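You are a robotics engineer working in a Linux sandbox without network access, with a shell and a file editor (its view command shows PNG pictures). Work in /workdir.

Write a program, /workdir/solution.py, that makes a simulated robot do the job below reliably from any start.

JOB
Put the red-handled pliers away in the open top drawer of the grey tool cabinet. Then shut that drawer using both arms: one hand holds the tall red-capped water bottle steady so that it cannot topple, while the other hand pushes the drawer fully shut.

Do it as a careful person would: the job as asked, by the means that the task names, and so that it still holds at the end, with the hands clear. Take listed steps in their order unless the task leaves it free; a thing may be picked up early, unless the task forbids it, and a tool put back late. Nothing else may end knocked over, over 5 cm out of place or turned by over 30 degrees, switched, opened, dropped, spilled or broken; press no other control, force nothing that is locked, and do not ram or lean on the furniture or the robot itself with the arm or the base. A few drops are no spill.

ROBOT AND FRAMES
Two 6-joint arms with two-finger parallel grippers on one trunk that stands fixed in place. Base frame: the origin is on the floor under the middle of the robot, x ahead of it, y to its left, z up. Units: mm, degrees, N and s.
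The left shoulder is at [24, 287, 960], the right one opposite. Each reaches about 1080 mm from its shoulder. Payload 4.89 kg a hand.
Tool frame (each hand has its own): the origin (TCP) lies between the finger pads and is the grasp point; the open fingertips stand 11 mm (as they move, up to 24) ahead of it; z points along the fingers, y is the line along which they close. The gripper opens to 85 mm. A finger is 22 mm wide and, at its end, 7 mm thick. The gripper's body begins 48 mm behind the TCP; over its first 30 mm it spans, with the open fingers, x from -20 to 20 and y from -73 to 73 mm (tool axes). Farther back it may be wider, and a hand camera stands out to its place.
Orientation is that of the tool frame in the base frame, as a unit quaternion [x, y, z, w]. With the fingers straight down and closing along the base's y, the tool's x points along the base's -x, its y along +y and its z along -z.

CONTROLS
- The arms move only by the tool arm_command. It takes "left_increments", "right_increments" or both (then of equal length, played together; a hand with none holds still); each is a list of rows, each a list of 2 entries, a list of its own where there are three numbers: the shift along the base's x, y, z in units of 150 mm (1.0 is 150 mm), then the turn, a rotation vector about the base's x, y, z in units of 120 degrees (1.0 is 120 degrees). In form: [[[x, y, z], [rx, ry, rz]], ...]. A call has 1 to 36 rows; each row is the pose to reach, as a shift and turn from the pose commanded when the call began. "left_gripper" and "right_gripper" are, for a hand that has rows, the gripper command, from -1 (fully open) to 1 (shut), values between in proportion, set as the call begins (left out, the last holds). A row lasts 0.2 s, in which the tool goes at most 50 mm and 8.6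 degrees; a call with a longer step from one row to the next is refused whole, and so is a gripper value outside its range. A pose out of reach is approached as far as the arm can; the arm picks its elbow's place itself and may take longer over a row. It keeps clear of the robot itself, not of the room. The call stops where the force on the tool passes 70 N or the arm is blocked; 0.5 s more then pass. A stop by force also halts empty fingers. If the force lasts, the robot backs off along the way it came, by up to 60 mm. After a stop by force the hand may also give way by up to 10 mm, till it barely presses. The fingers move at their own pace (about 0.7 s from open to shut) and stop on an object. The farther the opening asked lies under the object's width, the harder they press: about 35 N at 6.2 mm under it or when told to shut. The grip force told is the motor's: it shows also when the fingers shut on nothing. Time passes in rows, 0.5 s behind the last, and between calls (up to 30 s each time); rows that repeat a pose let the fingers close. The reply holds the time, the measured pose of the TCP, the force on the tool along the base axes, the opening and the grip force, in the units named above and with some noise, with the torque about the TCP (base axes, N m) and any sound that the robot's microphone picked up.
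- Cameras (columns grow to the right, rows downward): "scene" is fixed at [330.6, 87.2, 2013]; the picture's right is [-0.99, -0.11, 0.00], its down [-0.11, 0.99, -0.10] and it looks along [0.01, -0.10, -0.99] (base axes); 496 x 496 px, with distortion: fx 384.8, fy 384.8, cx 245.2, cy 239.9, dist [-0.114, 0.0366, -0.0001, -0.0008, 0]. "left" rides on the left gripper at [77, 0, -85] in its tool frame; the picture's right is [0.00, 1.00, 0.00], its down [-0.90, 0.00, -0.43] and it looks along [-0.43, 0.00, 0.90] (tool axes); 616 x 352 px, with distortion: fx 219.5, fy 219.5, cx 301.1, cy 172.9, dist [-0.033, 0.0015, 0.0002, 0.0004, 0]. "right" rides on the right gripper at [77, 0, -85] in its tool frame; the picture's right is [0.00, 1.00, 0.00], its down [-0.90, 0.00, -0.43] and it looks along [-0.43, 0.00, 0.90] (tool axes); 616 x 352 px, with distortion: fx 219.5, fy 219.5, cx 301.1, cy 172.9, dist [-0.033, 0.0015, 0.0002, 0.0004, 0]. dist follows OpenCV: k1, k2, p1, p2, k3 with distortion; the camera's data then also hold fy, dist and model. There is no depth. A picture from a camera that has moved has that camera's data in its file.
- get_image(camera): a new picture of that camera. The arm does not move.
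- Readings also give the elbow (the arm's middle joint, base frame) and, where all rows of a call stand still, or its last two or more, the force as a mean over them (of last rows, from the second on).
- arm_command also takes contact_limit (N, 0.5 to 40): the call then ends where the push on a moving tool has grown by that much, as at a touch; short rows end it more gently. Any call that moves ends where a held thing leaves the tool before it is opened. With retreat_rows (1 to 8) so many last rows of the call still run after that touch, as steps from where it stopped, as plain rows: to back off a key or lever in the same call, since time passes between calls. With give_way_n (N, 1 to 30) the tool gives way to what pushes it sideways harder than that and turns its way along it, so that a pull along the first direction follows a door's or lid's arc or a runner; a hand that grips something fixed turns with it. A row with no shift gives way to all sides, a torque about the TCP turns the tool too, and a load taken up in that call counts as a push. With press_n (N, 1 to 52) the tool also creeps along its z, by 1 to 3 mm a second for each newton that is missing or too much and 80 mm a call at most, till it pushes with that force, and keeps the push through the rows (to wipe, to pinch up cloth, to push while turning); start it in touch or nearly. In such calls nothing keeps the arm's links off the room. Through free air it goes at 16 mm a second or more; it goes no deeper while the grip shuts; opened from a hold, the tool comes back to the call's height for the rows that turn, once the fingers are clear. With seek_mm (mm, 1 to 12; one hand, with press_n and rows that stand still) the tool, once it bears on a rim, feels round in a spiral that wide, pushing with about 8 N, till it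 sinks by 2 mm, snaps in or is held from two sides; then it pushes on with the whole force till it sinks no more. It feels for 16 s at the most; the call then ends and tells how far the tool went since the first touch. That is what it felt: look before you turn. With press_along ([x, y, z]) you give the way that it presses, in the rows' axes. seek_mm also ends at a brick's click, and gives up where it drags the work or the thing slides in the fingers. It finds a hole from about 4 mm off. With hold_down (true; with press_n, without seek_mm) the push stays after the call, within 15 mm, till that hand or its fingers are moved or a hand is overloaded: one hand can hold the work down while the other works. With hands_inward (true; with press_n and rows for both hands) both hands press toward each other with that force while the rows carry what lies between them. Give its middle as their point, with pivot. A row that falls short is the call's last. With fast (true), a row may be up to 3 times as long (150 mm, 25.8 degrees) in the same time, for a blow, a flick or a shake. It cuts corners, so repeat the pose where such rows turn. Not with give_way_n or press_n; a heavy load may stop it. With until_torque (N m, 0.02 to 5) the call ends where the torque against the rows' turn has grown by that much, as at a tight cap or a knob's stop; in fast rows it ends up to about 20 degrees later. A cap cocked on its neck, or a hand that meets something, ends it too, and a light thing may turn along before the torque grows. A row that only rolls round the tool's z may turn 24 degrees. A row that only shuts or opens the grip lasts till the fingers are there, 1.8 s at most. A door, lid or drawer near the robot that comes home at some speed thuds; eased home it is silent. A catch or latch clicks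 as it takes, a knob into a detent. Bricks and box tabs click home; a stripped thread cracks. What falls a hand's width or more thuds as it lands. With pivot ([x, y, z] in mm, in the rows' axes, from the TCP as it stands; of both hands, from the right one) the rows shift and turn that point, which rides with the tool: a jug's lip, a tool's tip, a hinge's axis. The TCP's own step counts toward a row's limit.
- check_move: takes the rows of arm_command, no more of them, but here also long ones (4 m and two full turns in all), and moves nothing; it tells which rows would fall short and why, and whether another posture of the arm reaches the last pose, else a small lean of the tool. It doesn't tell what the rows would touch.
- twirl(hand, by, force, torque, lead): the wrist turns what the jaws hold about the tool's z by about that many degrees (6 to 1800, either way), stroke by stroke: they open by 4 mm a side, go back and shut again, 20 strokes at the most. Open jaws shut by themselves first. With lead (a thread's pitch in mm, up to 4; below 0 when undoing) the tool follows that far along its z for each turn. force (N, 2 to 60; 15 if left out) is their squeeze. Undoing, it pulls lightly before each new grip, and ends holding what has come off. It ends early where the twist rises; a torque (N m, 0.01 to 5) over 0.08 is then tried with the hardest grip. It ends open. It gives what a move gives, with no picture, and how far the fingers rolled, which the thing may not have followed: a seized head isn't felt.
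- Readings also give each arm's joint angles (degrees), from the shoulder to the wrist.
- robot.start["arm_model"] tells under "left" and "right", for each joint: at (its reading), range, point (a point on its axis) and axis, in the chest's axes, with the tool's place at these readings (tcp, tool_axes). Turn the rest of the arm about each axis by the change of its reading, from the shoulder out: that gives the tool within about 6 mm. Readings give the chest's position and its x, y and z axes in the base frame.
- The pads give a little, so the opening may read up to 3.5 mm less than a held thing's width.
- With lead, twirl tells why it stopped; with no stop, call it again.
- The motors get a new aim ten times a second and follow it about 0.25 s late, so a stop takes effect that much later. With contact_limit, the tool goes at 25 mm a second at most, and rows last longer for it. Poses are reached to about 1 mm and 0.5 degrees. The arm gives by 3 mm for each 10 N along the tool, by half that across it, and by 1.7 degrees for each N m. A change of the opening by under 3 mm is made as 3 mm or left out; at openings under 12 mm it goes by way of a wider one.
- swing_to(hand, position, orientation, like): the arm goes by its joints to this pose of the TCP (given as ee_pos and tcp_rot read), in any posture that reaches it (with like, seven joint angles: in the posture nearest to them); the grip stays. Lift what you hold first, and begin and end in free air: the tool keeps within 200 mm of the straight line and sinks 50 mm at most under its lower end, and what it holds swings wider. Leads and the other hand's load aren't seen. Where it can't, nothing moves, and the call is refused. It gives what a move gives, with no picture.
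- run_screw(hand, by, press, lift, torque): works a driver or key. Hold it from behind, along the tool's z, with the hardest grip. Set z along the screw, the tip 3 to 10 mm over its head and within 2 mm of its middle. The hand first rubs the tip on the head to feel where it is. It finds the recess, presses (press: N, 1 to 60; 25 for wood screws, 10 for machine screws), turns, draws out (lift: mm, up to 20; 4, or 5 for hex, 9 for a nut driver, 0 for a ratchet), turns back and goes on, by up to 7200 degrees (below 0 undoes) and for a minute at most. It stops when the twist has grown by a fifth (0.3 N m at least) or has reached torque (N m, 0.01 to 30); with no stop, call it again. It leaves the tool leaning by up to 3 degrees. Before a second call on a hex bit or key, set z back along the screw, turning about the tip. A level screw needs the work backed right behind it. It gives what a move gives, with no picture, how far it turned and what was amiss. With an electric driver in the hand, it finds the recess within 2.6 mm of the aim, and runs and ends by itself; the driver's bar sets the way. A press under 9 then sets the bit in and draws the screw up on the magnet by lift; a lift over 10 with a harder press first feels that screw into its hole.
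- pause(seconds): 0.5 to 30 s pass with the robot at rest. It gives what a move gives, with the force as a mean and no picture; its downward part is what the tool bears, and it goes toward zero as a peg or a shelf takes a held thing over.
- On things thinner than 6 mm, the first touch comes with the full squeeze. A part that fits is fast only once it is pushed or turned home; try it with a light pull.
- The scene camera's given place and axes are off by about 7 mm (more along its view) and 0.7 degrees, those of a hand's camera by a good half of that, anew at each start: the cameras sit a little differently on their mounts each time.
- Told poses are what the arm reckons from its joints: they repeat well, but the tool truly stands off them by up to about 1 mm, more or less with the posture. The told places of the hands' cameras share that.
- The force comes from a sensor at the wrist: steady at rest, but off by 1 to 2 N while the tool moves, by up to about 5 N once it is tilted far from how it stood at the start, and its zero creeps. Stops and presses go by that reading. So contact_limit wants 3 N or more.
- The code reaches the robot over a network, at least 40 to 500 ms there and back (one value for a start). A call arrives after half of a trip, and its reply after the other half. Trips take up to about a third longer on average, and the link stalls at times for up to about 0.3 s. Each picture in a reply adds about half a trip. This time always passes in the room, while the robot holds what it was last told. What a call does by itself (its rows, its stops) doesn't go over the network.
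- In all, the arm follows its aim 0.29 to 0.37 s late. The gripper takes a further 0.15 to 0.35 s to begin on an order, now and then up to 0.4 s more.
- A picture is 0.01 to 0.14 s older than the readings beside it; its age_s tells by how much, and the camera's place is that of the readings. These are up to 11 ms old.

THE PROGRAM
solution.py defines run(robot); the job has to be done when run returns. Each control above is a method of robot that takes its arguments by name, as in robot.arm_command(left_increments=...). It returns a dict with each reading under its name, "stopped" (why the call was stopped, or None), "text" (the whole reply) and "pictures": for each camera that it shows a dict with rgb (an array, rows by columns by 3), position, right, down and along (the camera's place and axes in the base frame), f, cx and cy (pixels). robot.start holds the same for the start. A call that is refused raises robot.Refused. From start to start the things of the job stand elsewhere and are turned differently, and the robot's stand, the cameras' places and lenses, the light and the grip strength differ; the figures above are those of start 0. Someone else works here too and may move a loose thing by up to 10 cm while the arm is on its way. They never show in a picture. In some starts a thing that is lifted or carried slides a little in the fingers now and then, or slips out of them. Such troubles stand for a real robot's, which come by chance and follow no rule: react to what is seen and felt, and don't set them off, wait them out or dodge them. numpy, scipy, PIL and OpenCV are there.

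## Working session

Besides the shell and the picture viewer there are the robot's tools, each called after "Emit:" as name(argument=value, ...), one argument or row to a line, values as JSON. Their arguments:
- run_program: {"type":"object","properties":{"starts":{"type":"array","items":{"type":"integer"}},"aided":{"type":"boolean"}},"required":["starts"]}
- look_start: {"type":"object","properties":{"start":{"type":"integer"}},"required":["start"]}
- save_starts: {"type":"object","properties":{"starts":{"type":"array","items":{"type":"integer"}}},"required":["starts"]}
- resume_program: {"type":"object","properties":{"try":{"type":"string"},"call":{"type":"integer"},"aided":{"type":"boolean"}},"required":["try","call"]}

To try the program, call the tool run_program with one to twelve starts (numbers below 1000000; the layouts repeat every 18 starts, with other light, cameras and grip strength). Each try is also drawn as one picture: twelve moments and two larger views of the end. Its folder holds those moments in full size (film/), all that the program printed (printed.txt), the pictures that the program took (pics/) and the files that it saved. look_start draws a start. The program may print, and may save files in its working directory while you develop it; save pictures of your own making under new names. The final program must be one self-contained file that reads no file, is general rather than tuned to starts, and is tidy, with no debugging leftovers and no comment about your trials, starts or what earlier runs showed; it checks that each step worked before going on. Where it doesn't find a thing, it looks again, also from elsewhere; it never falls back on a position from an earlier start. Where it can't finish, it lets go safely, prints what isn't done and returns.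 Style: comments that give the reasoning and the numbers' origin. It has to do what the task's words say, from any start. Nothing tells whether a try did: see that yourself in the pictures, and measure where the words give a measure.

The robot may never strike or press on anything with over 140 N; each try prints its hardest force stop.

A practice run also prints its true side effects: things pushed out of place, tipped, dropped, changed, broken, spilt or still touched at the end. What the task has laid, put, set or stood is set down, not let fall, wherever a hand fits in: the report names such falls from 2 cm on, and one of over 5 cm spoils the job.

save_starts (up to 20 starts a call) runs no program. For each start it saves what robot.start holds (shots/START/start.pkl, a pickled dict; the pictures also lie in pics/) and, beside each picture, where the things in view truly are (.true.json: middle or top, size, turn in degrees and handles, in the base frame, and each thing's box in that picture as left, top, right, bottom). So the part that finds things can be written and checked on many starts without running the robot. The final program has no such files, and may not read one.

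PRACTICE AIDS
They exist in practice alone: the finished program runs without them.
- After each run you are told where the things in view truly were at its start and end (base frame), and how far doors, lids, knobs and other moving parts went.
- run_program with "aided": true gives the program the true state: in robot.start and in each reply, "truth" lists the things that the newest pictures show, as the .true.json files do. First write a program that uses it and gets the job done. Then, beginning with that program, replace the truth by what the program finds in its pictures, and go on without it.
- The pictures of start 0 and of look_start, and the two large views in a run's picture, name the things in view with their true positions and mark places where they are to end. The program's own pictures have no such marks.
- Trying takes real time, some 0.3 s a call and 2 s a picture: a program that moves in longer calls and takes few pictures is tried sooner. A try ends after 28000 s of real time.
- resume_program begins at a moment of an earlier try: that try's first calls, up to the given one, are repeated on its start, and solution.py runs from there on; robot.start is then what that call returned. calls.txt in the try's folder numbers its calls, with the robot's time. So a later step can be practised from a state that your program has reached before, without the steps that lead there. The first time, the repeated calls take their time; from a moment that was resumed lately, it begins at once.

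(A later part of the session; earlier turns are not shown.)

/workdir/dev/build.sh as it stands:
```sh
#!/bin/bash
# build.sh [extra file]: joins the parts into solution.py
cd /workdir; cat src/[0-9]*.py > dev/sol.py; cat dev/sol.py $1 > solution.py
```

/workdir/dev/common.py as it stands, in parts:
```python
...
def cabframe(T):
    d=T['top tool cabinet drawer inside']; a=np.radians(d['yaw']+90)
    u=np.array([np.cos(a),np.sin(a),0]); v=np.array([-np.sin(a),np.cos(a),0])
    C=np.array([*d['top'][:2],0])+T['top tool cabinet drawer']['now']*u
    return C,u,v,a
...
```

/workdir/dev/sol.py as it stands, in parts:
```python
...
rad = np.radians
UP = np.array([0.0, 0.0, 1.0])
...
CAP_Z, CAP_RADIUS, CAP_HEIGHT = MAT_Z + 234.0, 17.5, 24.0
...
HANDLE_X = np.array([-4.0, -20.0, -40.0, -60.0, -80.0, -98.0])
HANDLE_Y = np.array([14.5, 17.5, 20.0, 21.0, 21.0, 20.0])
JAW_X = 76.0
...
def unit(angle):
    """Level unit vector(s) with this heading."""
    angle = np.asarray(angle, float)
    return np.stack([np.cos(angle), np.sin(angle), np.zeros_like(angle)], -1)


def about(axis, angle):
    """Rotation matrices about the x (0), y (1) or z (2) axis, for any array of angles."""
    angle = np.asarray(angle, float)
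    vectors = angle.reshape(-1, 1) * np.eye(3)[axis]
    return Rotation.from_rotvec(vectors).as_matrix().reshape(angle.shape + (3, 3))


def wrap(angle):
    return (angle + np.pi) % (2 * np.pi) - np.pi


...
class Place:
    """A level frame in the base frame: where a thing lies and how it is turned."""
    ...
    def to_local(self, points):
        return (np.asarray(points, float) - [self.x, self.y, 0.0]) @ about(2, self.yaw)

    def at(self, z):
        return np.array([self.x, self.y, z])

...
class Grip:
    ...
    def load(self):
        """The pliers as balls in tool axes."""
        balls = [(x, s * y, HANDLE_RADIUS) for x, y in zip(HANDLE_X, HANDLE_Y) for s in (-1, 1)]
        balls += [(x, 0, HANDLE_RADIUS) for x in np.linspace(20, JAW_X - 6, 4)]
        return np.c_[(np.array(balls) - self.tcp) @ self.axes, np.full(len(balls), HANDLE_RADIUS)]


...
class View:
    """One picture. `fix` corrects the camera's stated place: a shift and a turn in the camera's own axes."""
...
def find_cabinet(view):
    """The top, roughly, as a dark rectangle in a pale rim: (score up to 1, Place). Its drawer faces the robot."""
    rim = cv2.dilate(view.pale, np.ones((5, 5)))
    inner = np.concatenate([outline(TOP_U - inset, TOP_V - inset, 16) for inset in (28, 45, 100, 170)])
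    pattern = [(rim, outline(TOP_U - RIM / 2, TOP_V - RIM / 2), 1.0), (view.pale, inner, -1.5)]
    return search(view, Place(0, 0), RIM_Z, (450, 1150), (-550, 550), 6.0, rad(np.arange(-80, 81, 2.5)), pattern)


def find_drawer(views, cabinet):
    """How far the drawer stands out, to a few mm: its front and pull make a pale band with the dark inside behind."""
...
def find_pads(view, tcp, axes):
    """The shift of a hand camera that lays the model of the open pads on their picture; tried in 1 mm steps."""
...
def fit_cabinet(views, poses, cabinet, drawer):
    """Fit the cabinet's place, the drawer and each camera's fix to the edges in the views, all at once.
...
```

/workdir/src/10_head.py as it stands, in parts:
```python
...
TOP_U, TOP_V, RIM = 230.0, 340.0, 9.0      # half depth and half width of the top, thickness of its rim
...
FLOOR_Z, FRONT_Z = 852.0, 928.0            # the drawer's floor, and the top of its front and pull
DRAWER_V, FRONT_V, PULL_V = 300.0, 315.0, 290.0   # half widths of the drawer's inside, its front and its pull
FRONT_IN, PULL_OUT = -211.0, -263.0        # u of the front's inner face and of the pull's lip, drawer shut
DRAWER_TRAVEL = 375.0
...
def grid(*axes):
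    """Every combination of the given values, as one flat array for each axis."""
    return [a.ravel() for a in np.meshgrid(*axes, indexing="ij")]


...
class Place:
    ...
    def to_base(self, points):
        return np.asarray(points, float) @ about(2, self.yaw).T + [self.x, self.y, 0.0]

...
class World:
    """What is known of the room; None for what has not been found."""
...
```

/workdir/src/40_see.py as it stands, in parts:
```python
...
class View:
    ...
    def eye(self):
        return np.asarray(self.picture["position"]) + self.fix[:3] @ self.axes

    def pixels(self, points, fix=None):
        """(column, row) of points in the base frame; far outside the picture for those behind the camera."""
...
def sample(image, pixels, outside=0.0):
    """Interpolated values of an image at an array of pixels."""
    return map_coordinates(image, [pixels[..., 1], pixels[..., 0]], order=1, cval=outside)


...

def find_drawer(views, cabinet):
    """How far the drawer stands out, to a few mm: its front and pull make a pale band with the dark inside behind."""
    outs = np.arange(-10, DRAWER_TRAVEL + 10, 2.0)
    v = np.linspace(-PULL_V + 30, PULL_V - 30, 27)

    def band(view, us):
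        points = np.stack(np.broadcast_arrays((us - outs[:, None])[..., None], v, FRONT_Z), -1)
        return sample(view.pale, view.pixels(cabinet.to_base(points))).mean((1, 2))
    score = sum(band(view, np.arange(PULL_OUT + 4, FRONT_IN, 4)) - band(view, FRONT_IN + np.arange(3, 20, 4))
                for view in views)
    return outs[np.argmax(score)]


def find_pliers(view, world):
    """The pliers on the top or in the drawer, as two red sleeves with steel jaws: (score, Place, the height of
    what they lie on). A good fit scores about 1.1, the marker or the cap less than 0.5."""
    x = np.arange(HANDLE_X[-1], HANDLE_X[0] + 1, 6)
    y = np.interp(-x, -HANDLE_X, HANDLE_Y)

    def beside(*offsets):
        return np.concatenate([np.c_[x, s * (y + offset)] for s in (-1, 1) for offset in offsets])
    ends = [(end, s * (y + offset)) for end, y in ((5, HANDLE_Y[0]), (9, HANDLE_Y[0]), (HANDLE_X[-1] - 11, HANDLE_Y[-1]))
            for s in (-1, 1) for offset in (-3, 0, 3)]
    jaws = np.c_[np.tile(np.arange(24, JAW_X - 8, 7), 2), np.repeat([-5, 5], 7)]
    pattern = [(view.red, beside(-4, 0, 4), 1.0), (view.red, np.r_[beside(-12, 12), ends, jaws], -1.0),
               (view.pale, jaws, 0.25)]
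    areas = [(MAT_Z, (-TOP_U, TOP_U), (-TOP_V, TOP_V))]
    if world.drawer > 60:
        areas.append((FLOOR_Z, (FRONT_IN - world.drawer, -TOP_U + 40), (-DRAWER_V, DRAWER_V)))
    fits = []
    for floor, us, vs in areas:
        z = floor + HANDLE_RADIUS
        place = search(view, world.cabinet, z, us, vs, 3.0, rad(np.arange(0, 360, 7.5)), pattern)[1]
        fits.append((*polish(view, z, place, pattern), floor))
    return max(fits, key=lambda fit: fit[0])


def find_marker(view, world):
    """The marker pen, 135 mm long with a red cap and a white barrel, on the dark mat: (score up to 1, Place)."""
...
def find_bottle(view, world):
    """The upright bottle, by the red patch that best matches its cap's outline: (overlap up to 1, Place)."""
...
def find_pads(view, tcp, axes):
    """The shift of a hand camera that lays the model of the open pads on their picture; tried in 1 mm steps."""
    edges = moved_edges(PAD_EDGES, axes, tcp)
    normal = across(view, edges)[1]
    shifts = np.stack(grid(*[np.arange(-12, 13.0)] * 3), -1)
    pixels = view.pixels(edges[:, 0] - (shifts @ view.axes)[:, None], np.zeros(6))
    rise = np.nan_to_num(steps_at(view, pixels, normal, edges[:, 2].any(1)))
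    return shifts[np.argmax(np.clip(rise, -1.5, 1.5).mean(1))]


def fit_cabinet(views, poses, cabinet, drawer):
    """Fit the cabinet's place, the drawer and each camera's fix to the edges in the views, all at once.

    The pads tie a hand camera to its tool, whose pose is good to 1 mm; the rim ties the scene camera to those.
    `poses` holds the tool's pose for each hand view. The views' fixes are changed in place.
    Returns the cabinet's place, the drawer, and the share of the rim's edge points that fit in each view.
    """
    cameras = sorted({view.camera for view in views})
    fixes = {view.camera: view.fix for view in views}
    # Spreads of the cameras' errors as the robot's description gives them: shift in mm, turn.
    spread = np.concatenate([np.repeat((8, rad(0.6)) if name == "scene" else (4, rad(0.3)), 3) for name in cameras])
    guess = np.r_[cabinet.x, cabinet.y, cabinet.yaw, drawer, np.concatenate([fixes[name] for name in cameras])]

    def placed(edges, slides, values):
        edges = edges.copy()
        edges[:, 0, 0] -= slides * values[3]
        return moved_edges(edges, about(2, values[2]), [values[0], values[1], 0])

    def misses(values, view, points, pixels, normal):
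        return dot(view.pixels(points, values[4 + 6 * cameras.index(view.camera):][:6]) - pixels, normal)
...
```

Emit:
run_program(
  starts=[27,28,29,30,31,32,33,34,35],
  aided=true,
)

```text
start 27: the program ran to its end; ended at 40 s after 21 calls; force stops 0; side effects: none; picture: runs/004_start27/film.png
truly, at the start (base frame, mm): pliers middle [712.0, -143.0, 968.0], turned 98.0 degrees; top tool cabinet drawer inside top [619.0, -54.0, 852.0], turned -135.0 degrees; deionized water bottle middle [780.0, -444.0, 1081.0], turned 52.0 degrees; top tool cabinet drawer middle [556.0, 10.0, 872.0], slid to 250.0 (shut 0.0, open 375.0); lid middle [780.0, -444.0, 1195.0], turned 52.0 degrees
truly, at the end (base frame, mm): pliers middle [712.0, -143.0, 968.0], turned 98.0 degrees; top tool cabinet drawer inside top [619.0, -54.0, 852.0], turned -135.0 degrees; deionized water bottle middle [780.0, -444.0, 1081.0], turned 52.0 degrees; top tool cabinet drawer middle [556.0, 10.0, 872.0], slid to 250.0 (shut 0.0, open 375.0); lid middle [780.0, -444.0, 1195.0], turned 52.0 degrees; marker pen middle [1052.0, -246.0, 969.0], turned 45.0 degrees
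truly, parts that move: top tool cabinet drawer slides from 0 (shut) to 375 (open) mm: 250 at the start, 250 to 250 on the way, 250 at the end; second tool cabinet drawer slides from 0 (shut) to 375 (open) mm: 0 at the start, 0 to 0 on the way, 0 at the end; third tool cabinet drawer slides from 0 (shut) to 375 (open) mm: 0 at the start, 0 to 0 on the way, 0 at the end

start 28: the program ran to its end; ended at 43 s after 21 calls; force stops 0; side effects: none; picture: runs/004_start28/film.png
truly, at the start (base frame, mm): pliers middle [910.0, 80.0, 968.0], turned 157.0 degrees; top tool cabinet drawer inside top [626.0, -100.0, 852.0], turned -90.0 degrees; deionized water bottle middle [791.0, -73.0, 1081.0], turned -171.0 degrees; top tool cabinet drawer middle [536.0, -100.0, 872.0], slid to 250.0 (shut 0.0, open 375.0); lid middle [791.0, -73.0, 1195.0], turned -172.0 degrees
truly, at the end (base frame, mm): pliers middle [875.0, 37.0, 968.0], turned 173.0 degrees; top tool cabinet drawer inside top [626.0, -100.0, 852.0], turned -90.0 degrees; deionized water bottle middle [791.0, -73.0, 1081.0], turned -171.0 degrees; top tool cabinet drawer middle [536.0, -100.0, 872.0], slid to 250.0 (shut 0.0, open 375.0); lid middle [791.0, -73.0, 1195.0], turned -172.0 degrees; marker pen middle [1055.0, 70.0, 969.0], turned 90.0 degrees
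truly, parts that move: top tool cabinet drawer slides from 0 (shut) to 375 (open) mm: 250 at the start, 250 to 250 on the way, 250 at the end; second tool cabinet drawer slides from 0 (shut) to 375 (open) mm: 0 at the start, 0 to 0 on the way, 0 at the end

start 29: the program ran to its end; ended at 39 s after 21 calls; force stops 0; side effects: none; picture: runs/004_start29/film.png
truly, at the start (base frame, mm): pliers middle [587.0, 208.0, 968.0], turned -107.0 degrees; top tool cabinet drawer inside top [426.0, 0.0, 852.0], turned -90.0 degrees; deionized water bottle middle [750.0, -279.0, 1081.0], turned 42.0 degrees; top tool cabinet drawer middle [336.0, 0.0, 872.0], slid to 250.0 (shut 0.0, open 375.0); lid middle [750.0, -279.0, 1195.0], turned 42.0 degrees; marker pen middle [750.0, 67.0, 969.0], turned 90.0 degrees
truly, at the end (base frame, mm): pliers middle [587.0, 208.0, 968.0], turned -107.0 degrees; top tool cabinet drawer inside top [426.0, 0.0, 852.0], turned -90.0 degrees; deionized water bottle middle [750.0, -279.0, 1081.0], turned 42.0 degrees; top tool cabinet drawer middle [336.0, 0.0, 872.0], slid to 250.0 (shut 0.0, open 375.0); lid middle [750.0, -279.0, 1195.0], turned 42.0 degrees; marker pen middle [750.0, 67.0, 969.0], turned 90.0 degrees
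truly, parts that move: top tool cabinet drawer slides from 0 (shut) to 375 (open) mm: 250 at the start, 250 to 250 on the way, 250 at the end

start 30: the program ran to its end; ended at 43 s after 21 calls; force stops 0; side effects: none; picture: runs/004_start30/film.png
truly, at the start (base frame, mm): pliers middle [851.0, 139.0, 968.0], turned 96.0 degrees; top tool cabinet drawer inside top [626.0, 100.0, 852.0], turned -90.0 degrees; deionized water bottle middle [762.0, -119.0, 1081.0], turned 146.0 degrees; top tool cabinet drawer middle [536.0, 100.0, 872.0], slid to 250.0 (shut 0.0, open 375.0); lid middle [762.0, -119.0, 1195.0], turned 146.0 degrees
truly, at the end (base frame, mm): pliers middle [851.0, 139.0, 968.0], turned 96.0 degrees; top tool cabinet drawer inside top [626.0, 100.0, 852.0], turned -90.0 degrees; deionized water bottle middle [762.0, -119.0, 1081.0], turned 146.0 degrees; top tool cabinet drawer middle [536.0, 100.0, 872.0], slid to 250.0 (shut 0.0, open 375.0); lid middle [762.0, -119.0, 1195.0], turned 146.0 degrees; marker pen middle [950.0, 181.0, 969.0], turned 90.0 degrees
truly, parts that move: top tool cabinet drawer slides from 0 (shut) to 375 (open) mm: 250 at the start, 250 to 250 on the way, 250 at the end; second tool cabinet drawer slides from 0 (shut) to 375 (open) mm: 0 at the start, 0 to 0 on the way, 0 at the end; third tool cabinet drawer slides from 0 (shut) to 375 (open) mm: 0 at the start, 0 to 0 on the way, 0 at the end; fourth tool cabinet drawer slides from 0 (shut) to 375 (open) mm: 0 at the start, 0 to 0 on the way, 0 at the end

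start 31: the program ran to its end; ended at 41 s after 21 calls; force stops 0; side effects: none; picture: runs/004_start31/film.png
truly, at the start (base frame, mm): pliers middle [880.0, -120.0, 968.0], turned -98.0 degrees; top tool cabinet drawer inside top [655.0, -19.0, 852.0], turned -135.0 degrees; deionized water bottle middle [580.0, -305.0, 1081.0], turned -132.0 degrees; top tool cabinet drawer middle [591.0, 45.0, 872.0], slid to 250.0 (shut 0.0, open 375.0); lid middle [580.0, -305.0, 1195.0], turned -132.0 degrees
truly, at the end (base frame, mm): pliers middle [880.0, -120.0, 968.0], turned -98.0 degrees; top tool cabinet drawer inside top [655.0, -19.0, 852.0], turned -135.0 degrees; deionized water bottle middle [580.0, -305.0, 1081.0], turned -132.0 degrees; top tool cabinet drawer middle [591.0, 45.0, 872.0], slid to 250.0 (shut 0.0, open 375.0); lid middle [580.0, -305.0, 1195.0], turned -132.0 degrees
truly, parts that move: top tool cabinet drawer slides from 0 (shut) to 375 (open) mm: 250 at the start, 250 to 250 on the way, 250 at the end; second tool cabinet drawer slides from 0 (shut) to 375 (open) mm: 0 at the start, 0 to 0 on the way, 0 at the end; third tool cabinet drawer slides from 0 (shut) to 375 (open) mm: 0 at the start, 0 to 0 on the way, 0 at the end

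start 32: the program ran to its end; ended at 50 s after 21 calls; force stops 0; side effects: none; picture: runs/004_start32/film.png
truly, at the start (base frame, mm): pliers middle [938.0, -58.0, 968.0], turned -6.0 degrees; top tool cabinet drawer inside top [655.0, -19.0, 852.0], turned -135.0 degrees; deionized water bottle middle [788.0, -306.0, 1081.0], turned 103.0 degrees; top tool cabinet drawer middle [591.0, 45.0, 872.0], slid to 250.0 (shut 0.0, open 375.0); lid middle [788.0, -306.0, 1195.0], turned 103.0 degrees
truly, at the end (base frame, mm): pliers middle [938.0, -58.0, 968.0], turned -6.0 degrees; top tool cabinet drawer inside top [655.0, -19.0, 852.0], turned -135.0 degrees; deionized water bottle middle [788.0, -306.0, 1081.0], turned 103.0 degrees; top tool cabinet drawer middle [591.0, 45.0, 872.0], slid to 250.0 (shut 0.0, open 375.0); lid middle [788.0, -306.0, 1195.0], turned 103.0 degrees; marker pen middle [1059.0, -183.0, 969.0], turned 45.0 degrees
truly, parts that move: top tool cabinet drawer slides from 0 (shut) to 375 (open) mm: 250 at the start, 250 to 250 on the way, 250 at the end; second tool cabinet drawer slides from 0 (shut) to 375 (open) mm: 0 at the start, 0 to 0 on the way, 0 at the end; third tool cabinet drawer slides from 0 (shut) to 375 (open) mm: 0 at the start, 0 to 0 on the way, 0 at the end

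start 33: the program ran to its end; ended at 35 s after 21 calls; force stops 0; side effects: none; picture: runs/004_start33/film.png
truly, at the start (base frame, mm): pliers middle [577.0, 188.0, 968.0], turned -14.0 degrees; top tool cabinet drawer inside top [584.0, 18.0, 852.0], turned -45.0 degrees; deionized water bottle middle [911.0, 114.0, 1081.0], turned 89.0 degrees; top tool cabinet drawer middle [521.0, -45.0, 872.0], slid to 250.0 (shut 0.0, open 375.0)
truly, at the end (base frame, mm): pliers middle [577.0, 188.0, 968.0], turned -14.0 degrees; top tool cabinet drawer inside top [584.0, 18.0, 852.0], turned -45.0 degrees; deionized water bottle middle [911.0, 114.0, 1081.0], turned 89.0 degrees; top tool cabinet drawer middle [521.0, -45.0, 872.0], slid to 250.0 (shut 0.0, open 375.0); lid middle [911.0, 114.0, 1195.0], turned 89.0 degrees; marker pen middle [771.0, 446.0, 969.0], turned 135.0 degrees
truly, parts that move: top tool cabinet drawer slides from 0 (shut) to 375 (open) mm: 250 at the start, 250 to 250 on the way, 250 at the end; second tool cabinet drawer slides from 0 (shut) to 375 (open) mm: 0 at the start, 0 to 0 on the way, 0 at the end; third tool cabinet drawer slides from 0 (shut) to 375 (open) mm: 0 at the start, 0 to 0 on the way, 0 at the end

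start 34: the program ran to its end; ended at 49 s after 21 calls; force stops 0; side effects: none; picture: runs/004_start34/film.png
truly, at the start (base frame, mm): pliers middle [799.0, -98.0, 968.0], turned 180.0 degrees; top tool cabinet drawer inside top [655.0, -19.0, 852.0], turned -135.0 degrees; deionized water bottle middle [776.0, -341.0, 1081.0], turned -36.0 degrees; top tool cabinet drawer middle [591.0, 45.0, 872.0], slid to 250.0 (shut 0.0, open 375.0); lid middle [776.0, -341.0, 1195.0], turned -36.0 degrees
truly, at the end (base frame, mm): pliers middle [799.0, -98.0, 968.0], turned 180.0 degrees; top tool cabinet drawer inside top [655.0, -19.0, 852.0], turned -135.0 degrees; deionized water bottle middle [776.0, -341.0, 1081.0], turned -36.0 degrees; top tool cabinet drawer middle [591.0, 45.0, 872.0], slid to 250.0 (shut 0.0, open 375.0); lid middle [776.0, -341.0, 1195.0], turned -36.0 degrees; marker pen middle [1053.0, -176.0, 969.0], turned 45.0 degrees
truly, parts that move: top tool cabinet drawer slides from 0 (shut) to 375 (open) mm: 250 at the start, 250 to 250 on the way, 250 at the end; second tool cabinet drawer slides from 0 (shut) to 375 (open) mm: 0 at the start, 0 to 0 on the way, 0 at the end; third tool cabinet drawer slides from 0 (shut) to 375 (open) mm: 0 at the start, 0 to 0 on the way, 0 at the end; fourth tool cabinet drawer slides from 0 (shut) to 375 (open) mm: 0 at the start, 0 to 0 on the way, 0 at the end

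start 35: the program ran to its end; ended at 39 s after 21 calls; force stops 0; side effects: none; picture: runs/004_start35/film.png
truly, at the start (base frame, mm): pliers middle [691.0, 88.0, 968.0], turned -93.0 degrees; top tool cabinet drawer inside top [426.0, -100.0, 852.0], turned -90.0 degrees; deionized water bottle middle [674.0, -158.0, 1081.0], turned -179.0 degrees; top tool cabinet drawer middle [336.0, -100.0, 872.0], slid to 250.0 (shut 0.0, open 375.0); lid middle [674.0, -158.0, 1195.0], turned -179.0 degrees; marker pen middle [750.0, 31.0, 969.0], turned 90.0 degrees
truly, at the end (base frame, mm): pliers middle [691.0, 88.0, 968.0], turned -93.0 degrees; top tool cabinet drawer inside top [426.0, -100.0, 852.0], turned -90.0 degrees; deionized water bottle middle [674.0, -158.0, 1081.0], turned -179.0 degrees; top tool cabinet drawer middle [336.0, -100.0, 872.0], slid to 250.0 (shut 0.0, open 375.0); lid middle [674.0, -158.0, 1195.0], turned -179.0 degrees; marker pen middle [750.0, 31.0, 969.0], turned 90.0 degrees
truly, parts that move: top tool cabinet drawer slides from 0 (shut) to 375 (open) mm: 250 at the start, 250 to 250 on the way, 250 at the end; second tool cabinet drawer slides from 0 (shut) to 375 (open) mm: 0 at the start, 0 to 0 on the way, 0 at the end
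```

```bash
cd /workdir/dev; cat > tsee.py <<'EOF'
import sys,glob,pickle,time
from sol import *
from common import load,cabframe
def truecab(n):
    s,T=load(n%18); C,u,v,a=cabframe(T); c=C+9*u; return Place(c[0],c[1],a)
def tp(T):
    p=T['pliers']; yaw=rad(p['yaw']); o=np.array(p['centre'])+about(2,yaw)@[9,11,0]; return Place(o[0],o[1],yaw-rad(1.5))
def logs():
    for d in sorted(glob.glob('../runs/00[34]_start*'),key=lambda d:int(d.split('start')[1])):
        yield int(d.split('start')[1]),pickle.load(open(d+'/log.pkl','rb'))
def err(a,b): return np.r_[b.to_local(a.at(0))[:2],np.degrees(wrap(a.yaw-b.yaw))]
np.set_printoptions(precision=1,suppress=True,linewidth=200)
if __name__=='__main__':
  F=[];res={}
  for n,log in logs():
    fixes={c:np.zeros(6) for c in ('scene','left','right')}; V=[View(c,p,fixes[c]) for _,c,p,_,_ in log]; tc=truecab(n)
    t=time.time()
    for v,l in zip(V[1:3],log[1:3]): v.fix[:3]=find_pads(v,*l[3])
    t1=time.time(); sc,cab=find_cabinet(V[0]); t2=time.time(); dr=find_drawer(V[:3],cab)
    cab2,dr2,sh=fit_cabinet(V[:3],[l[3] for l in log[:3]],cab,dr); t3=time.time()
    print(n,'%.2f'%sc,err(cab,tc),dr,'->',err(cab2,tc),'%.1f'%dr2,np.array(sh)*10,fixes['left'][:3],fixes['right'][:3],'%.1f %.1f %.1f'%(t1-t,t2-t1,t3-t2))
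    F+=[fixes['left'],fixes['right']]; res[n]=(fixes,cab2,dr2)
  F=np.array(F); F[:,3:]*=573; print(F.mean(0),F.std(0)); pickle.dump(res,open('fits.pkl','wb'))
EOF
python3 tsee.py; python3 -c "
from tsee import *
ims=[]
for n,log in logs():
    if n in (0,8,33):
        ims.append(np.hstack([cv2.resize(log[0][2]['rgb'],(352,352))]+[l[2]['rgb'] for l in log[1:3]])[...,::-1])
cv2.imwrite('../tmp/a.png',np.vstack(ims))"
```

```text
0 0.92 [-7.  8.  0.] 244.0 -> [ 1.3 -1.4 -0.2] 251.0 [10.   8.   7.5] [ 0.4 -4.4  4.3] [-1.5  2.1 -0.2] 0.3 0.1 0.5
1 0.93 [-9.  6.  0.] 242.0 -> [ 1.7 -0.1 -0.1] 250.5 [9.6 8.1 6.9] [0.9 1.  8.1] [1.8 0.3 7.1] 0.3 0.1 0.5
2 0.93 [9.7 9.9 0. ] 252.0 -> [-1.2  2.   0.2] 250.7 [10.   9.2  8.6] [-1.2 -0.5 -3.7] [ 0.5 -1.9  7.1] 0.3 0.1 0.4
3 0.81 [-15.8  -7.1   0. ] 234.0 -> [-0.5  0.2  0. ] 251.2 [8.5 9.2 9.1] [ 1.7  1.4 -3.6] [ 1.1 -0.3 -0.2] 0.3 0.1 0.4
4 0.93 [-15.    9.2   0. ] 234.0 -> [ 1.8 -0.2 -0.1] 251.7 [9.9 9.4 8.5] [ 0.4  3.6 -1.3] [-1.1  2.7 12.4] 0.3 0.1 0.4
5 0.87 [2.6 9.9 0. ] 250.0 -> [0.1 0.1 0.1] 250.2 [9.6 9.3 8.7] [ 2.7  0.1 14.4] [-2.   0.6 -6.4] 0.3 0.1 0.5
6 0.91 [-10.1  14.1   0. ] 242.0 -> [0.1 1.2 0.2] 251.8 [9.5 8.4 8.4] [ 0.9  3.2 -6.4] [-3.2 -0.1  1.1] 0.3 0.1 0.6
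7 0.87 [-5.9  1.4  0. ] 246.0 -> [-1.   0.   0.1] 250.4 [9.6 9.1 9.3] [-0.6 -2.5  2.7] [ 1.2 -3.9  2.5] 0.3 0.1 0.4
8 0.94 [-3.  -2.8  0. ] 248.0 -> [-0.5 -1.  -0.1] 251.3 [10.   9.   9.1] [ 2.7 -0.3 -3.6] [ 5.8 -1.1 -1.4] 0.3 0.1 0.7
27 0.89 [-2.3  4.9  0. ] 248.0 -> [-0.5  1.4  0.1] 251.6 [9.6 8.8 8.6] [ 0.4  0.1 -2.5] [-4.3  3.5  0.5] 0.3 0.1 0.4
28 0.72 [21.  6.  0.] 254.0 -> [2.1 0.7 0.1] 252.1 [7.7 8.  8.1] [ 2.5  0.3 -3.5] [ 1.9 -1.7 -2.6] 0.3 0.1 0.4
29 0.89 [-19. -10.   0.] 236.0 -> [ 0.5  0.5 -0.1] 251.2 [9.5 8.  7.1] [-0.  -2.4 -5.3] [3.5 0.1 4.1] 0.3 0.1 0.4
30 0.71 [15. -8.  0.] 258.0 -> [ 2.1 -0.4 -0. ] 251.5 [8.5 8.1 7.6] [-0.3  3.4  9. ] [-1.7 -0.   0.1] 0.3 0.1 0.4
31 0.77 [18.2  1.4  0. ] 262.0 -> [0.3 1.6 0.1] 251.3 [8.5 8.3 9.5] [-0.2 -7.1 -9.3] [ 3.3  2.7 11.4] 0.3 0.1 0.8
32 0.96 [  1.2 -15.6   0. ] 248.0 -> [-0.1 -0.8 -0.1] 251.0 [10.   8.8  9.5] [ 2.1 -3.6 -5.2] [-1.8 -4.3 -6.1] 0.3 0.1 0.7
33 0.85 [ -4.4 -14.1   0. ] 248.0 -> [ 2.2 -0.9  0.1] 252.6 [9.4 8.7 8.8] [-2.8  3.  -5.1] [-3.  -2.2 -8. ] 0.3 0.1 0.4
34 0.90 [18.2 -7.1  0. ] 252.0 -> [-1.9  0.5  0.1] 250.7 [10.   8.6  9.2] [3.2 0.9 3.8] [ 6.4  2.5 11.5] 0.3 0.1 0.6
35 0.94 [-1.  0.  0.] -10.0 -> [ 1.5 -0.6 -0.1] -16.2 [8.6 9.1 8.8] [-0.7  0.6  1.9] [1.2 0.6 4.1] 0.3 0.1 0.4
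[ 0.6 -0.1  0.9 -1.2 -1.6  0.8] [2.4 2.5 6.1 2.2 2.  1.9]
```

View /workdir/tmp/a.png

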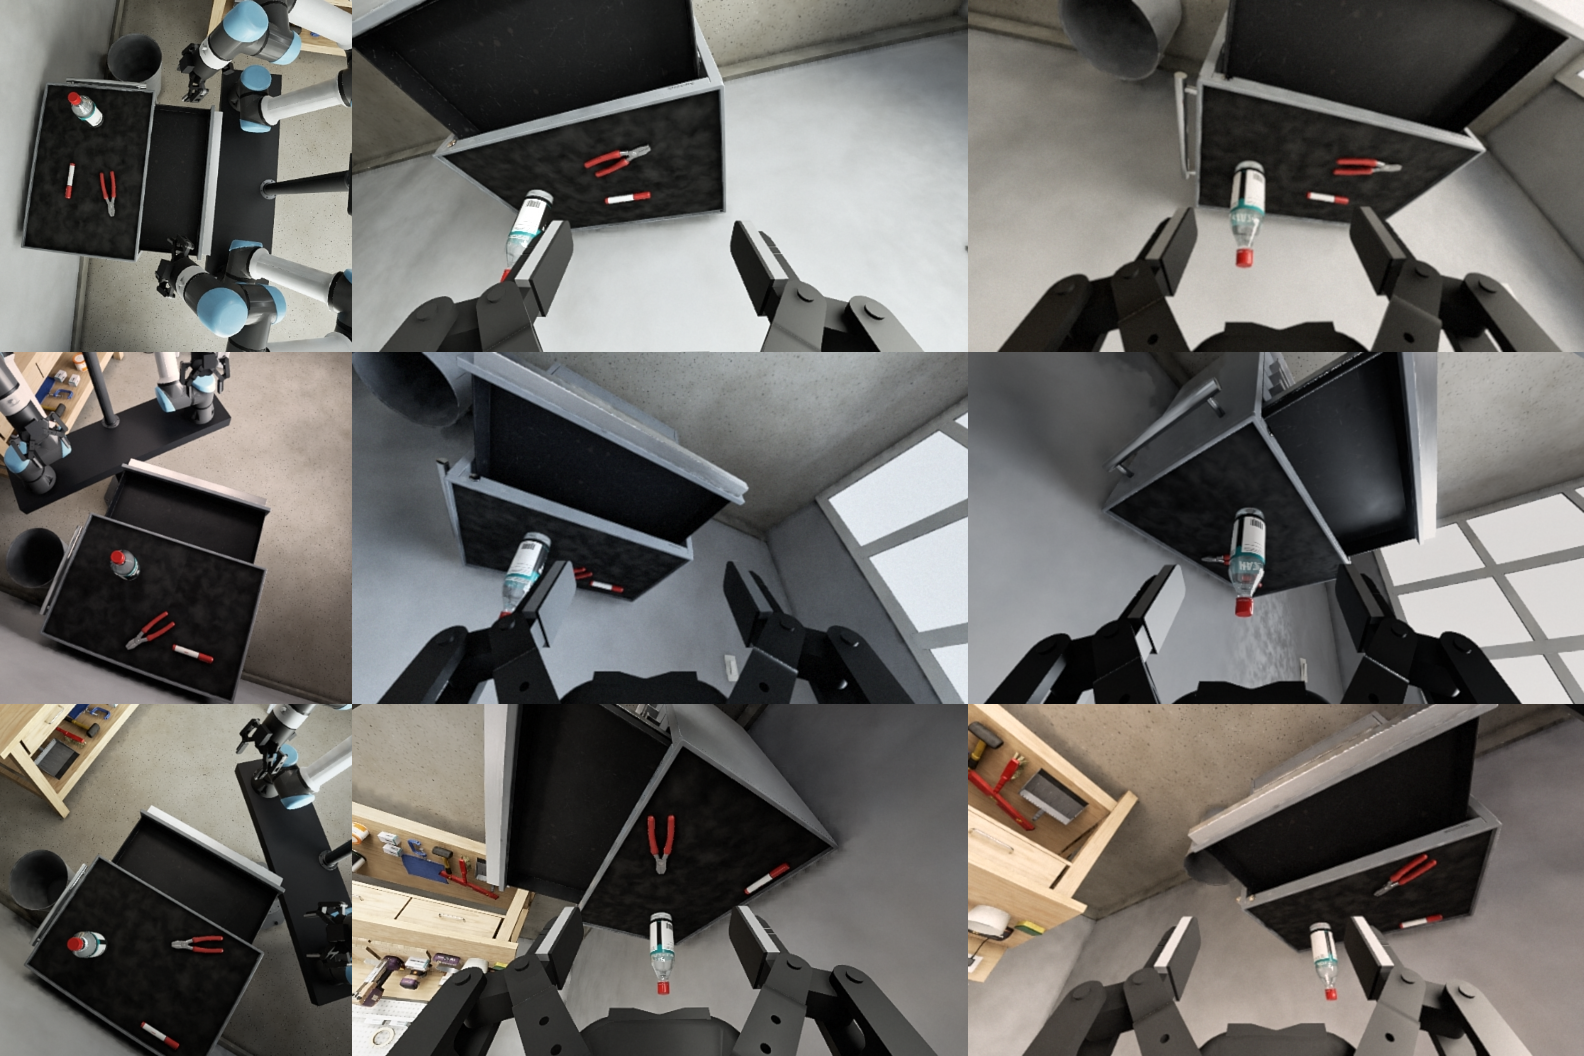

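```bash
cd /workdir/src; python3 - <<'EOF'
s=open('40_see.py').read()
a=s.index('def find_drawer'); b=s.index('def find_pliers')
s=s[:a]+'''def find_drawer(views, cabinet):
    """How far the drawer stands out, to a few mm: its front and pull are a pale band, and all behind it is dark."""
    us = np.arange(PULL_OUT - DRAWER_TRAVEL - 10, FRONT_IN + 10, 2.0)
    points = np.stack(np.broadcast_arrays(us[:, None], np.linspace(-PULL_V + 30, PULL_V - 30, 27), FRONT_Z), -1)
    pale = np.mean([sample(view.pale, view.pixels(cabinet.to_base(points)), 0.5).mean(1) for view in views], 0) - 0.5

    def score(out):
        band = (us > PULL_OUT - out) & (us < FRONT_IN - out)
        inside = (us > FRONT_IN - out) & (us < -TOP_U)
        return pale[band].sum() - pale[inside].sum()
    return max(np.arange(0.0, DRAWER_TRAVEL, 2), key=score)


'''+s[b:]
s=s.replace("np.stack(grid(*[np.arange(-12, 13.0)] * 3), -1)","np.stack(grid(np.arange(-11, 12.0), np.arange(-11, 12.0), np.arange(-24, 25.0)), -1)")
s=s.replace('''    # Spreads of the cameras' errors as the robot's description gives them: shift in mm, turn.
    spread = np.concatenate([np.repeat((8, rad(0.6)) if name == "scene" else (4, rad(0.3)), 3) for name in cameras])
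''','''    # Spread of a camera's error: mostly along its view, and for a hand camera a good half of the scene camera's.
    spread = np.concatenate([np.r_[6, 6, 14, rad([0.5] * 3)] * (1 if name == "scene" else 0.55) for name in cameras])
''')
open('40_see.py','w').write(s)
s=open('10_head.py').read()
s=s.replace("-211.0, -263.0 ","-212.0, -263.0 ")
open('10_head.py','w').write(s)
EOF
../dev/build.sh; cd ../dev; python3 tsee.py | cut -c1-90 | awk '{print}' | tail -7; cat > tthings.py <<'EOF'
from tsee import *
res=pickle.load(open('fits.pkl','rb')); E={}
for n,log in logs():
    fixes,cab,dr=res[n]; w=World(cab,dr); T={}; out=[]
    for l in log: 
        for t in l[4]: T.setdefault(t['name'],t)
    for tag,c,p,pose,tr in log:
        T.update({t['name']:t for t in tr}); v=View(c,p,fixes[c]); key=tag+('S' if c=='scene' else 'H')
        if tag in('park','high','low'):
            sc,pl,fl=find_pliers(v,w); E.setdefault('pl '+key,[]).append(np.r_[n,sc,err(pl,tp(T))])
            if 'marker pen' in T:
                m=T['marker pen']; sc,mk=find_marker(v,w); E.setdefault('mk '+key,[]).append(np.r_[n,sc,err(mk,Place(*m['centre'][:2],rad(m['yaw'])))])
        sc,b=find_bottle(v,w); B=np.array(T['lid']['centre']); d=B-v.eye()
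        E.setdefault('bo '+key,[]).append(np.r_[n,sc,err(Place(b.x,b.y,np.arctan2(d[1],d[0])),Place(*B[:2],np.arctan2(d[1],d[0]))) if b else [np.nan]*3])
np.set_printoptions(precision=2)
for k in sorted(E):
    A=np.array(E[k]); ok=np.hypot(A[:,2],A[:,3])<15; ok&=np.abs(A[:,4])<10
    if ok.any(): print(k,ok.sum(),'score min %.2f med %.2f'%(A[ok,1].min(),np.median(A[ok,1])),'mean',A[ok,2:].mean(0),'sd',A[ok,2:].std(0),'max',np.abs(A[ok,2:]-A[ok,2:].mean(0)).max(0))
    print('      bad',[(int(a[0]),round(float(a[1]),2)) for a in A[~ok] if a[1]>0.3])
EOF
python3 tthings.py
```

```text
30 0.71 [15. -8.  0.] 270.0 -> [ 2.  -0.4  0. ] 250.6 [8.5 8.1 7.8] [-0.3  3.4  9. ] [-1.7
31 0.77 [18.2  1.4  0. ] 268.0 -> [0.1 1.8 0. ] 250.2 [8.5 8.4 9.4] [-0.2 -7.1 -9.4] [ 3.4
32 0.96 [  1.2 -15.6   0. ] 256.0 -> [-0.3 -0.8 -0. ] 250.3 [10.   8.8  9.5] [ 2.1 -3.5 -5
33 0.85 [ -4.4 -14.1   0. ] 250.0 -> [ 1.9 -1.1  0.1] 251.7 [9.4 8.7 8.8] [-2.7  2.9 -5.1]
34 0.90 [18.2 -7.1  0. ] 272.0 -> [-1.5  0.8  0.1] 250.1 [10.   8.6  9. ] [3.2 0.9 3.9] [ 
35 0.94 [-1.  0.  0.] 248.0 -> [ 1.3 -0.3 -0.1] 249.2 [9.6 8.1 7.7] [-0.8  0.6  1.9] [1.1 
[ 0.5 -0.1  1.  -1.2 -1.4  0.9] [2.4 2.5 6.3 2.1 1.9 1.6]
bo farH 18 score min 0.43 med 0.51 mean [-7.85  0.02  0.  ] sd [1.71 0.73 0.  ] max [3.19 1.37 0.  ]
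      bad []
      bad []
bo highS 15 score min 0.80 med 0.91 mean [0.87 0.56 0.  ] sd [1.86 1.74 0.  ] max [3.5  3.56 0.  ]
      bad [(3, 0.53), (6, 0.58), (8, 0.62)]
      bad []
bo nearH 18 score min 0.39 med 0.46 mean [-7.91  0.12  0.  ] sd [1.45 0.69 0.  ] max [3.46 1.4  0.  ]
      bad []
bo parkH 23 score min 0.28 med 0.65 mean [-4.28 -1.15  0.  ] sd [5.07 2.5  0.  ] max [11.72  6.49  0.  ]
      bad [(3, 0.32), (3, 0.36)]
bo parkS 18 score min 0.80 med 0.91 mean [0.69 0.44 0.  ] sd [1.79 1.69 0.  ] max [3.11 3.5  0.  ]
      bad []
mk highH 7 score min 0.94 med 1.00 mean [ 2.16  0.54 -0.61] sd [3.68 1.63 2.26] max [5.53 2.98 5.18]
      bad [(1, 0.91), (2, 0.95), (3, 0.77), (6, 0.99), (7, 0.86), (8, 0.94), (27, 0.91), (30, 0.92), (31, 0.91), (33, 0.92), (34, 0.93)]
mk highS 16 score min 0.88 med 1.00 mean [ 1.79  0.46 -0.69] sd [0.88 1.9  1.85] max [1.52 3.57 5.11]
      bad [(0, 0.65), (30, 0.63)]
mk lowH 6 score min 0.85 med 1.00 mean [ 1.63  0.84 -1.38] sd [4.42 1.89 2.62] max [8.   3.38 5.84]
      bad [(1, 0.85), (2, 0.95), (3, 0.91), (6, 0.91), (7, 0.92), (8, 0.94), (27, 0.92), (29, 0.92), (30, 0.93), (31, 0.84), (33, 0.93), (34, 0.93)]
      bad [(0, 0.84), (0, 0.67), (1, 0.87), (1, 0.65), (2, 0.56), (2, 0.72), (3, 0.53), (3, 0.62), (4, 0.61), (4, 0.56), (5, 0.67), (5, 0.4), (6, 0.53), (6, 0.67), (7, 0.6), (7, 0.81), (8, 0.52), (8, 0.66), (27, 0.76), (27, 0.68), (28, 0.82), (28, 0.66), (29, 0.74), (29, 0.82), (30, 0.63), (30, 0.49), (31, 0.54), (31, 0.56), (32, 0.7), (32, 0.67), (33, 0.89), (33, 0.68), (34, 0.72), (34, 0.86), (35, 0.69), (35, 0.6)]
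mk parkS 18 score min 0.94 med 1.00 mean [ 1.22  0.06 -0.03] sd [1.31 1.52 1.51] max [1.97 3.1  2.87]
      bad []
pl highH 17 score min 1.08 med 1.25 mean [ 7.11 -2.42  1.67] sd [1.98 1.12 0.68] max [6.41 2.88 1.3 ]
      bad [(2, 1.15)]
pl highS 12 score min 0.50 med 0.91 mean [ 5.44 -1.4   2.47] sd [3.29 5.08 3.02] max [ 7.55 10.91  6.76]
      bad [(0, 0.64), (1, 0.73), (2, 0.45), (5, 0.67), (27, 0.67), (33, 0.43)]
pl lowH 16 score min 1.09 med 1.25 mean [ 8.06 -2.25  1.92] sd [3.2  1.33 0.63] max [9.68 2.63 1.23]
      bad [(0, 0.73), (1, 0.64)]
pl parkH 25 score min 0.65 med 0.76 mean [ 4.97 -0.17  1.5 ] sd [4.38 6.13 3.56] max [ 8.04 11.33  8.28]
      bad [(1, 0.67), (3, 0.63), (5, 0.65), (5, 0.68), (6, 0.68), (6, 0.67), (8, 0.59), (8, 0.65), (28, 0.61), (30, 0.64), (30, 0.58)]
pl parkS 17 score min 0.91 med 1.11 mean [ 5.85 -2.6   1.78] sd [2.38 2.52 0.74] max [4.3  6.27 2.28]
      bad [(1, 0.86)]
```

```bash
cd /workdir/dev; cat > tov.py <<'EOF'
from tsee import *
res=pickle.load(open('fits.pkl','rb')); A=[];B=[];Cs=[]
for n,log in logs():
    fixes,cab,dr=res[n]; w=World(cab,dr); T={}
    for tag,c,p,pose,tr in log:
        T.update({t['name']:t for t in tr}); v=View(c,p,fixes[c])
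        if tag=='near' and n in (0,2,5,8,30,33):
            ring=CAP_RADIUS*unit(np.linspace(0,2*np.pi,24,endpoint=False)); cap=np.r_[ring+UP*12,ring-UP*12]+np.r_[T['lid']['centre'][:2],CAP_Z]
            px=v.pixels(cap); o=px.mean(0).astype(int)-[40,40]; K=3.2
            im=np.vstack([p['rgb'][o[1]:o[1]+80,o[0]:o[0]+80,::-1],cv2.cvtColor((v.red[o[1]:o[1]+80,o[0]:o[0]+80]*255).astype(np.uint8),cv2.COLOR_GRAY2BGR)]); im=cv2.resize(im,None,fx=K,fy=K,interpolation=cv2.INTER_CUBIC)
            for q in px: cv2.circle(im,tuple(((q-o+.5)*K).astype(int).tolist()),1,(0,255,0),-1)
            A.append(im)
        if (tag=='high' and c!='scene' and n in (0,2,6)) or (tag=='low' and n in (0,5)) or (tag=='park' and c=='scene' and n==1):
            sc,pl,fl=find_pliers(v,w)
            X,Y=np.meshgrid(np.arange(-125,95,.43),np.arange(-55,55,.43),indexing='ij'); px=v.pixels(pl.to_base(np.stack([X,Y,X*0+968],-1))).astype(np.float32)
            im=cv2.remap(p['rgb'][...,::-1].copy(),px[...,0],px[...,1],cv2.INTER_CUBIC)
            for x,y in zip(HANDLE_X,HANDLE_Y):
                for s in (-1,1):
                    for d in (-8,8): cv2.circle(im,(int((s*y+d+55)/.43),int((x+125)/.43)),1,(0,255,0),-1)
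            cv2.circle(im,(128,int((JAW_X+125)/.43)),2,(0,255,0),-1); cv2.putText(im,f'{n} {tag} {sc:.2f}',(2,14),0,.5,(0,255,255))
            B.append(im[:512,:256])
cv2.imwrite('../tmp/a.png',np.vstack([np.hstack(A),np.hstack(B)]))
EOF
python3 tov.py
```

```text
(no output)
```

View /workdir/tmp/a.png

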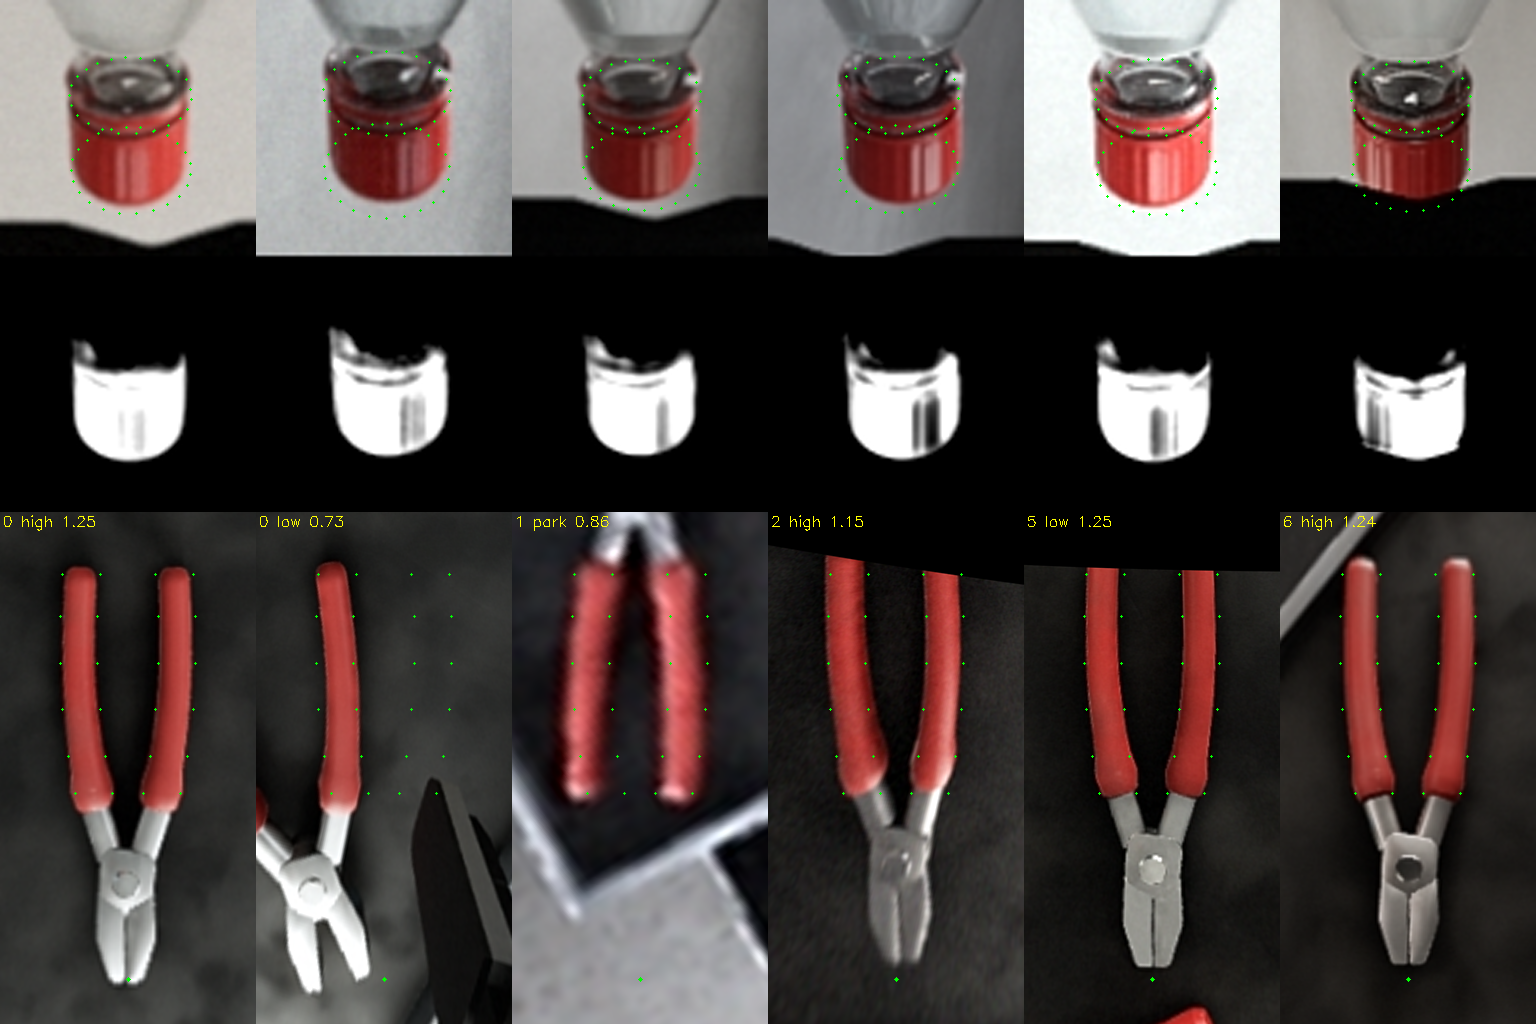

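```bash
cd /workdir/dev; python3 -c "
from tsee import *
ims=[]
for n,log in logs():
    if n in (0,1,28):
        ims.append(np.hstack([l[2]['rgb'] for l in log if l[0] in('high','low') and l[1]!='scene'])[...,::-1])
        print([ [t for t in l[4] if t['name']=='pliers'] for l in log if l[0]=='low'])
cv2.imwrite('../tmp/a.png',np.vstack(ims))"; cat ../runs/003_start0/calls.txt | tr '\n' ';'
```

```text
[[{'name': 'pliers', 'centre': [579.0, 139.0, 968.0], 'size': [173.0, 40.0, 16.0], 'yaw': 147.0, 'tilt': 1, 'foot_top_z': [958.0, 977.0], 'handles': [[609.0, 110.0, 967.0]]}]]
[[{'name': 'pliers', 'centre': [636.0, 233.0, 968.0], 'size': [173.0, 40.0, 16.0], 'yaw': 31.0, 'tilt': 1, 'foot_top_z': [958.0, 977.0], 'handles': [[597.0, 218.0, 967.0]]}]]
[[{'name': 'pliers', 'centre': [875.0, 37.0, 968.0], 'size': [173.0, 40.0, 16.0], 'yaw': 173.0, 'tilt': 1, 'foot_top_z': [958.0, 977.0], 'handles': [[914.0, 25.0, 967.0]]}]]
1 3.2 s arm_command;2 5.0 s arm_command;3 8.4 s arm_command;4 10.3 s arm_command;5 10.7 s get_image;6 11.3 s get_image;7 12.0 s get_image;8 19.8 s arm_command;9 21.8 s arm_command;10 22.3 s get_image;11 23.0 s get_image;12 25.9 s arm_command;13 26.3 s get_image;14 29.1 s arm_command;15 35.5 s arm_command;16 37.4 s arm_command;17 42.9 s arm_command;18 44.7 s arm_command;19 45.3 s get_image;20 48.0 s arm_command;21 48.3 s get_image;
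```

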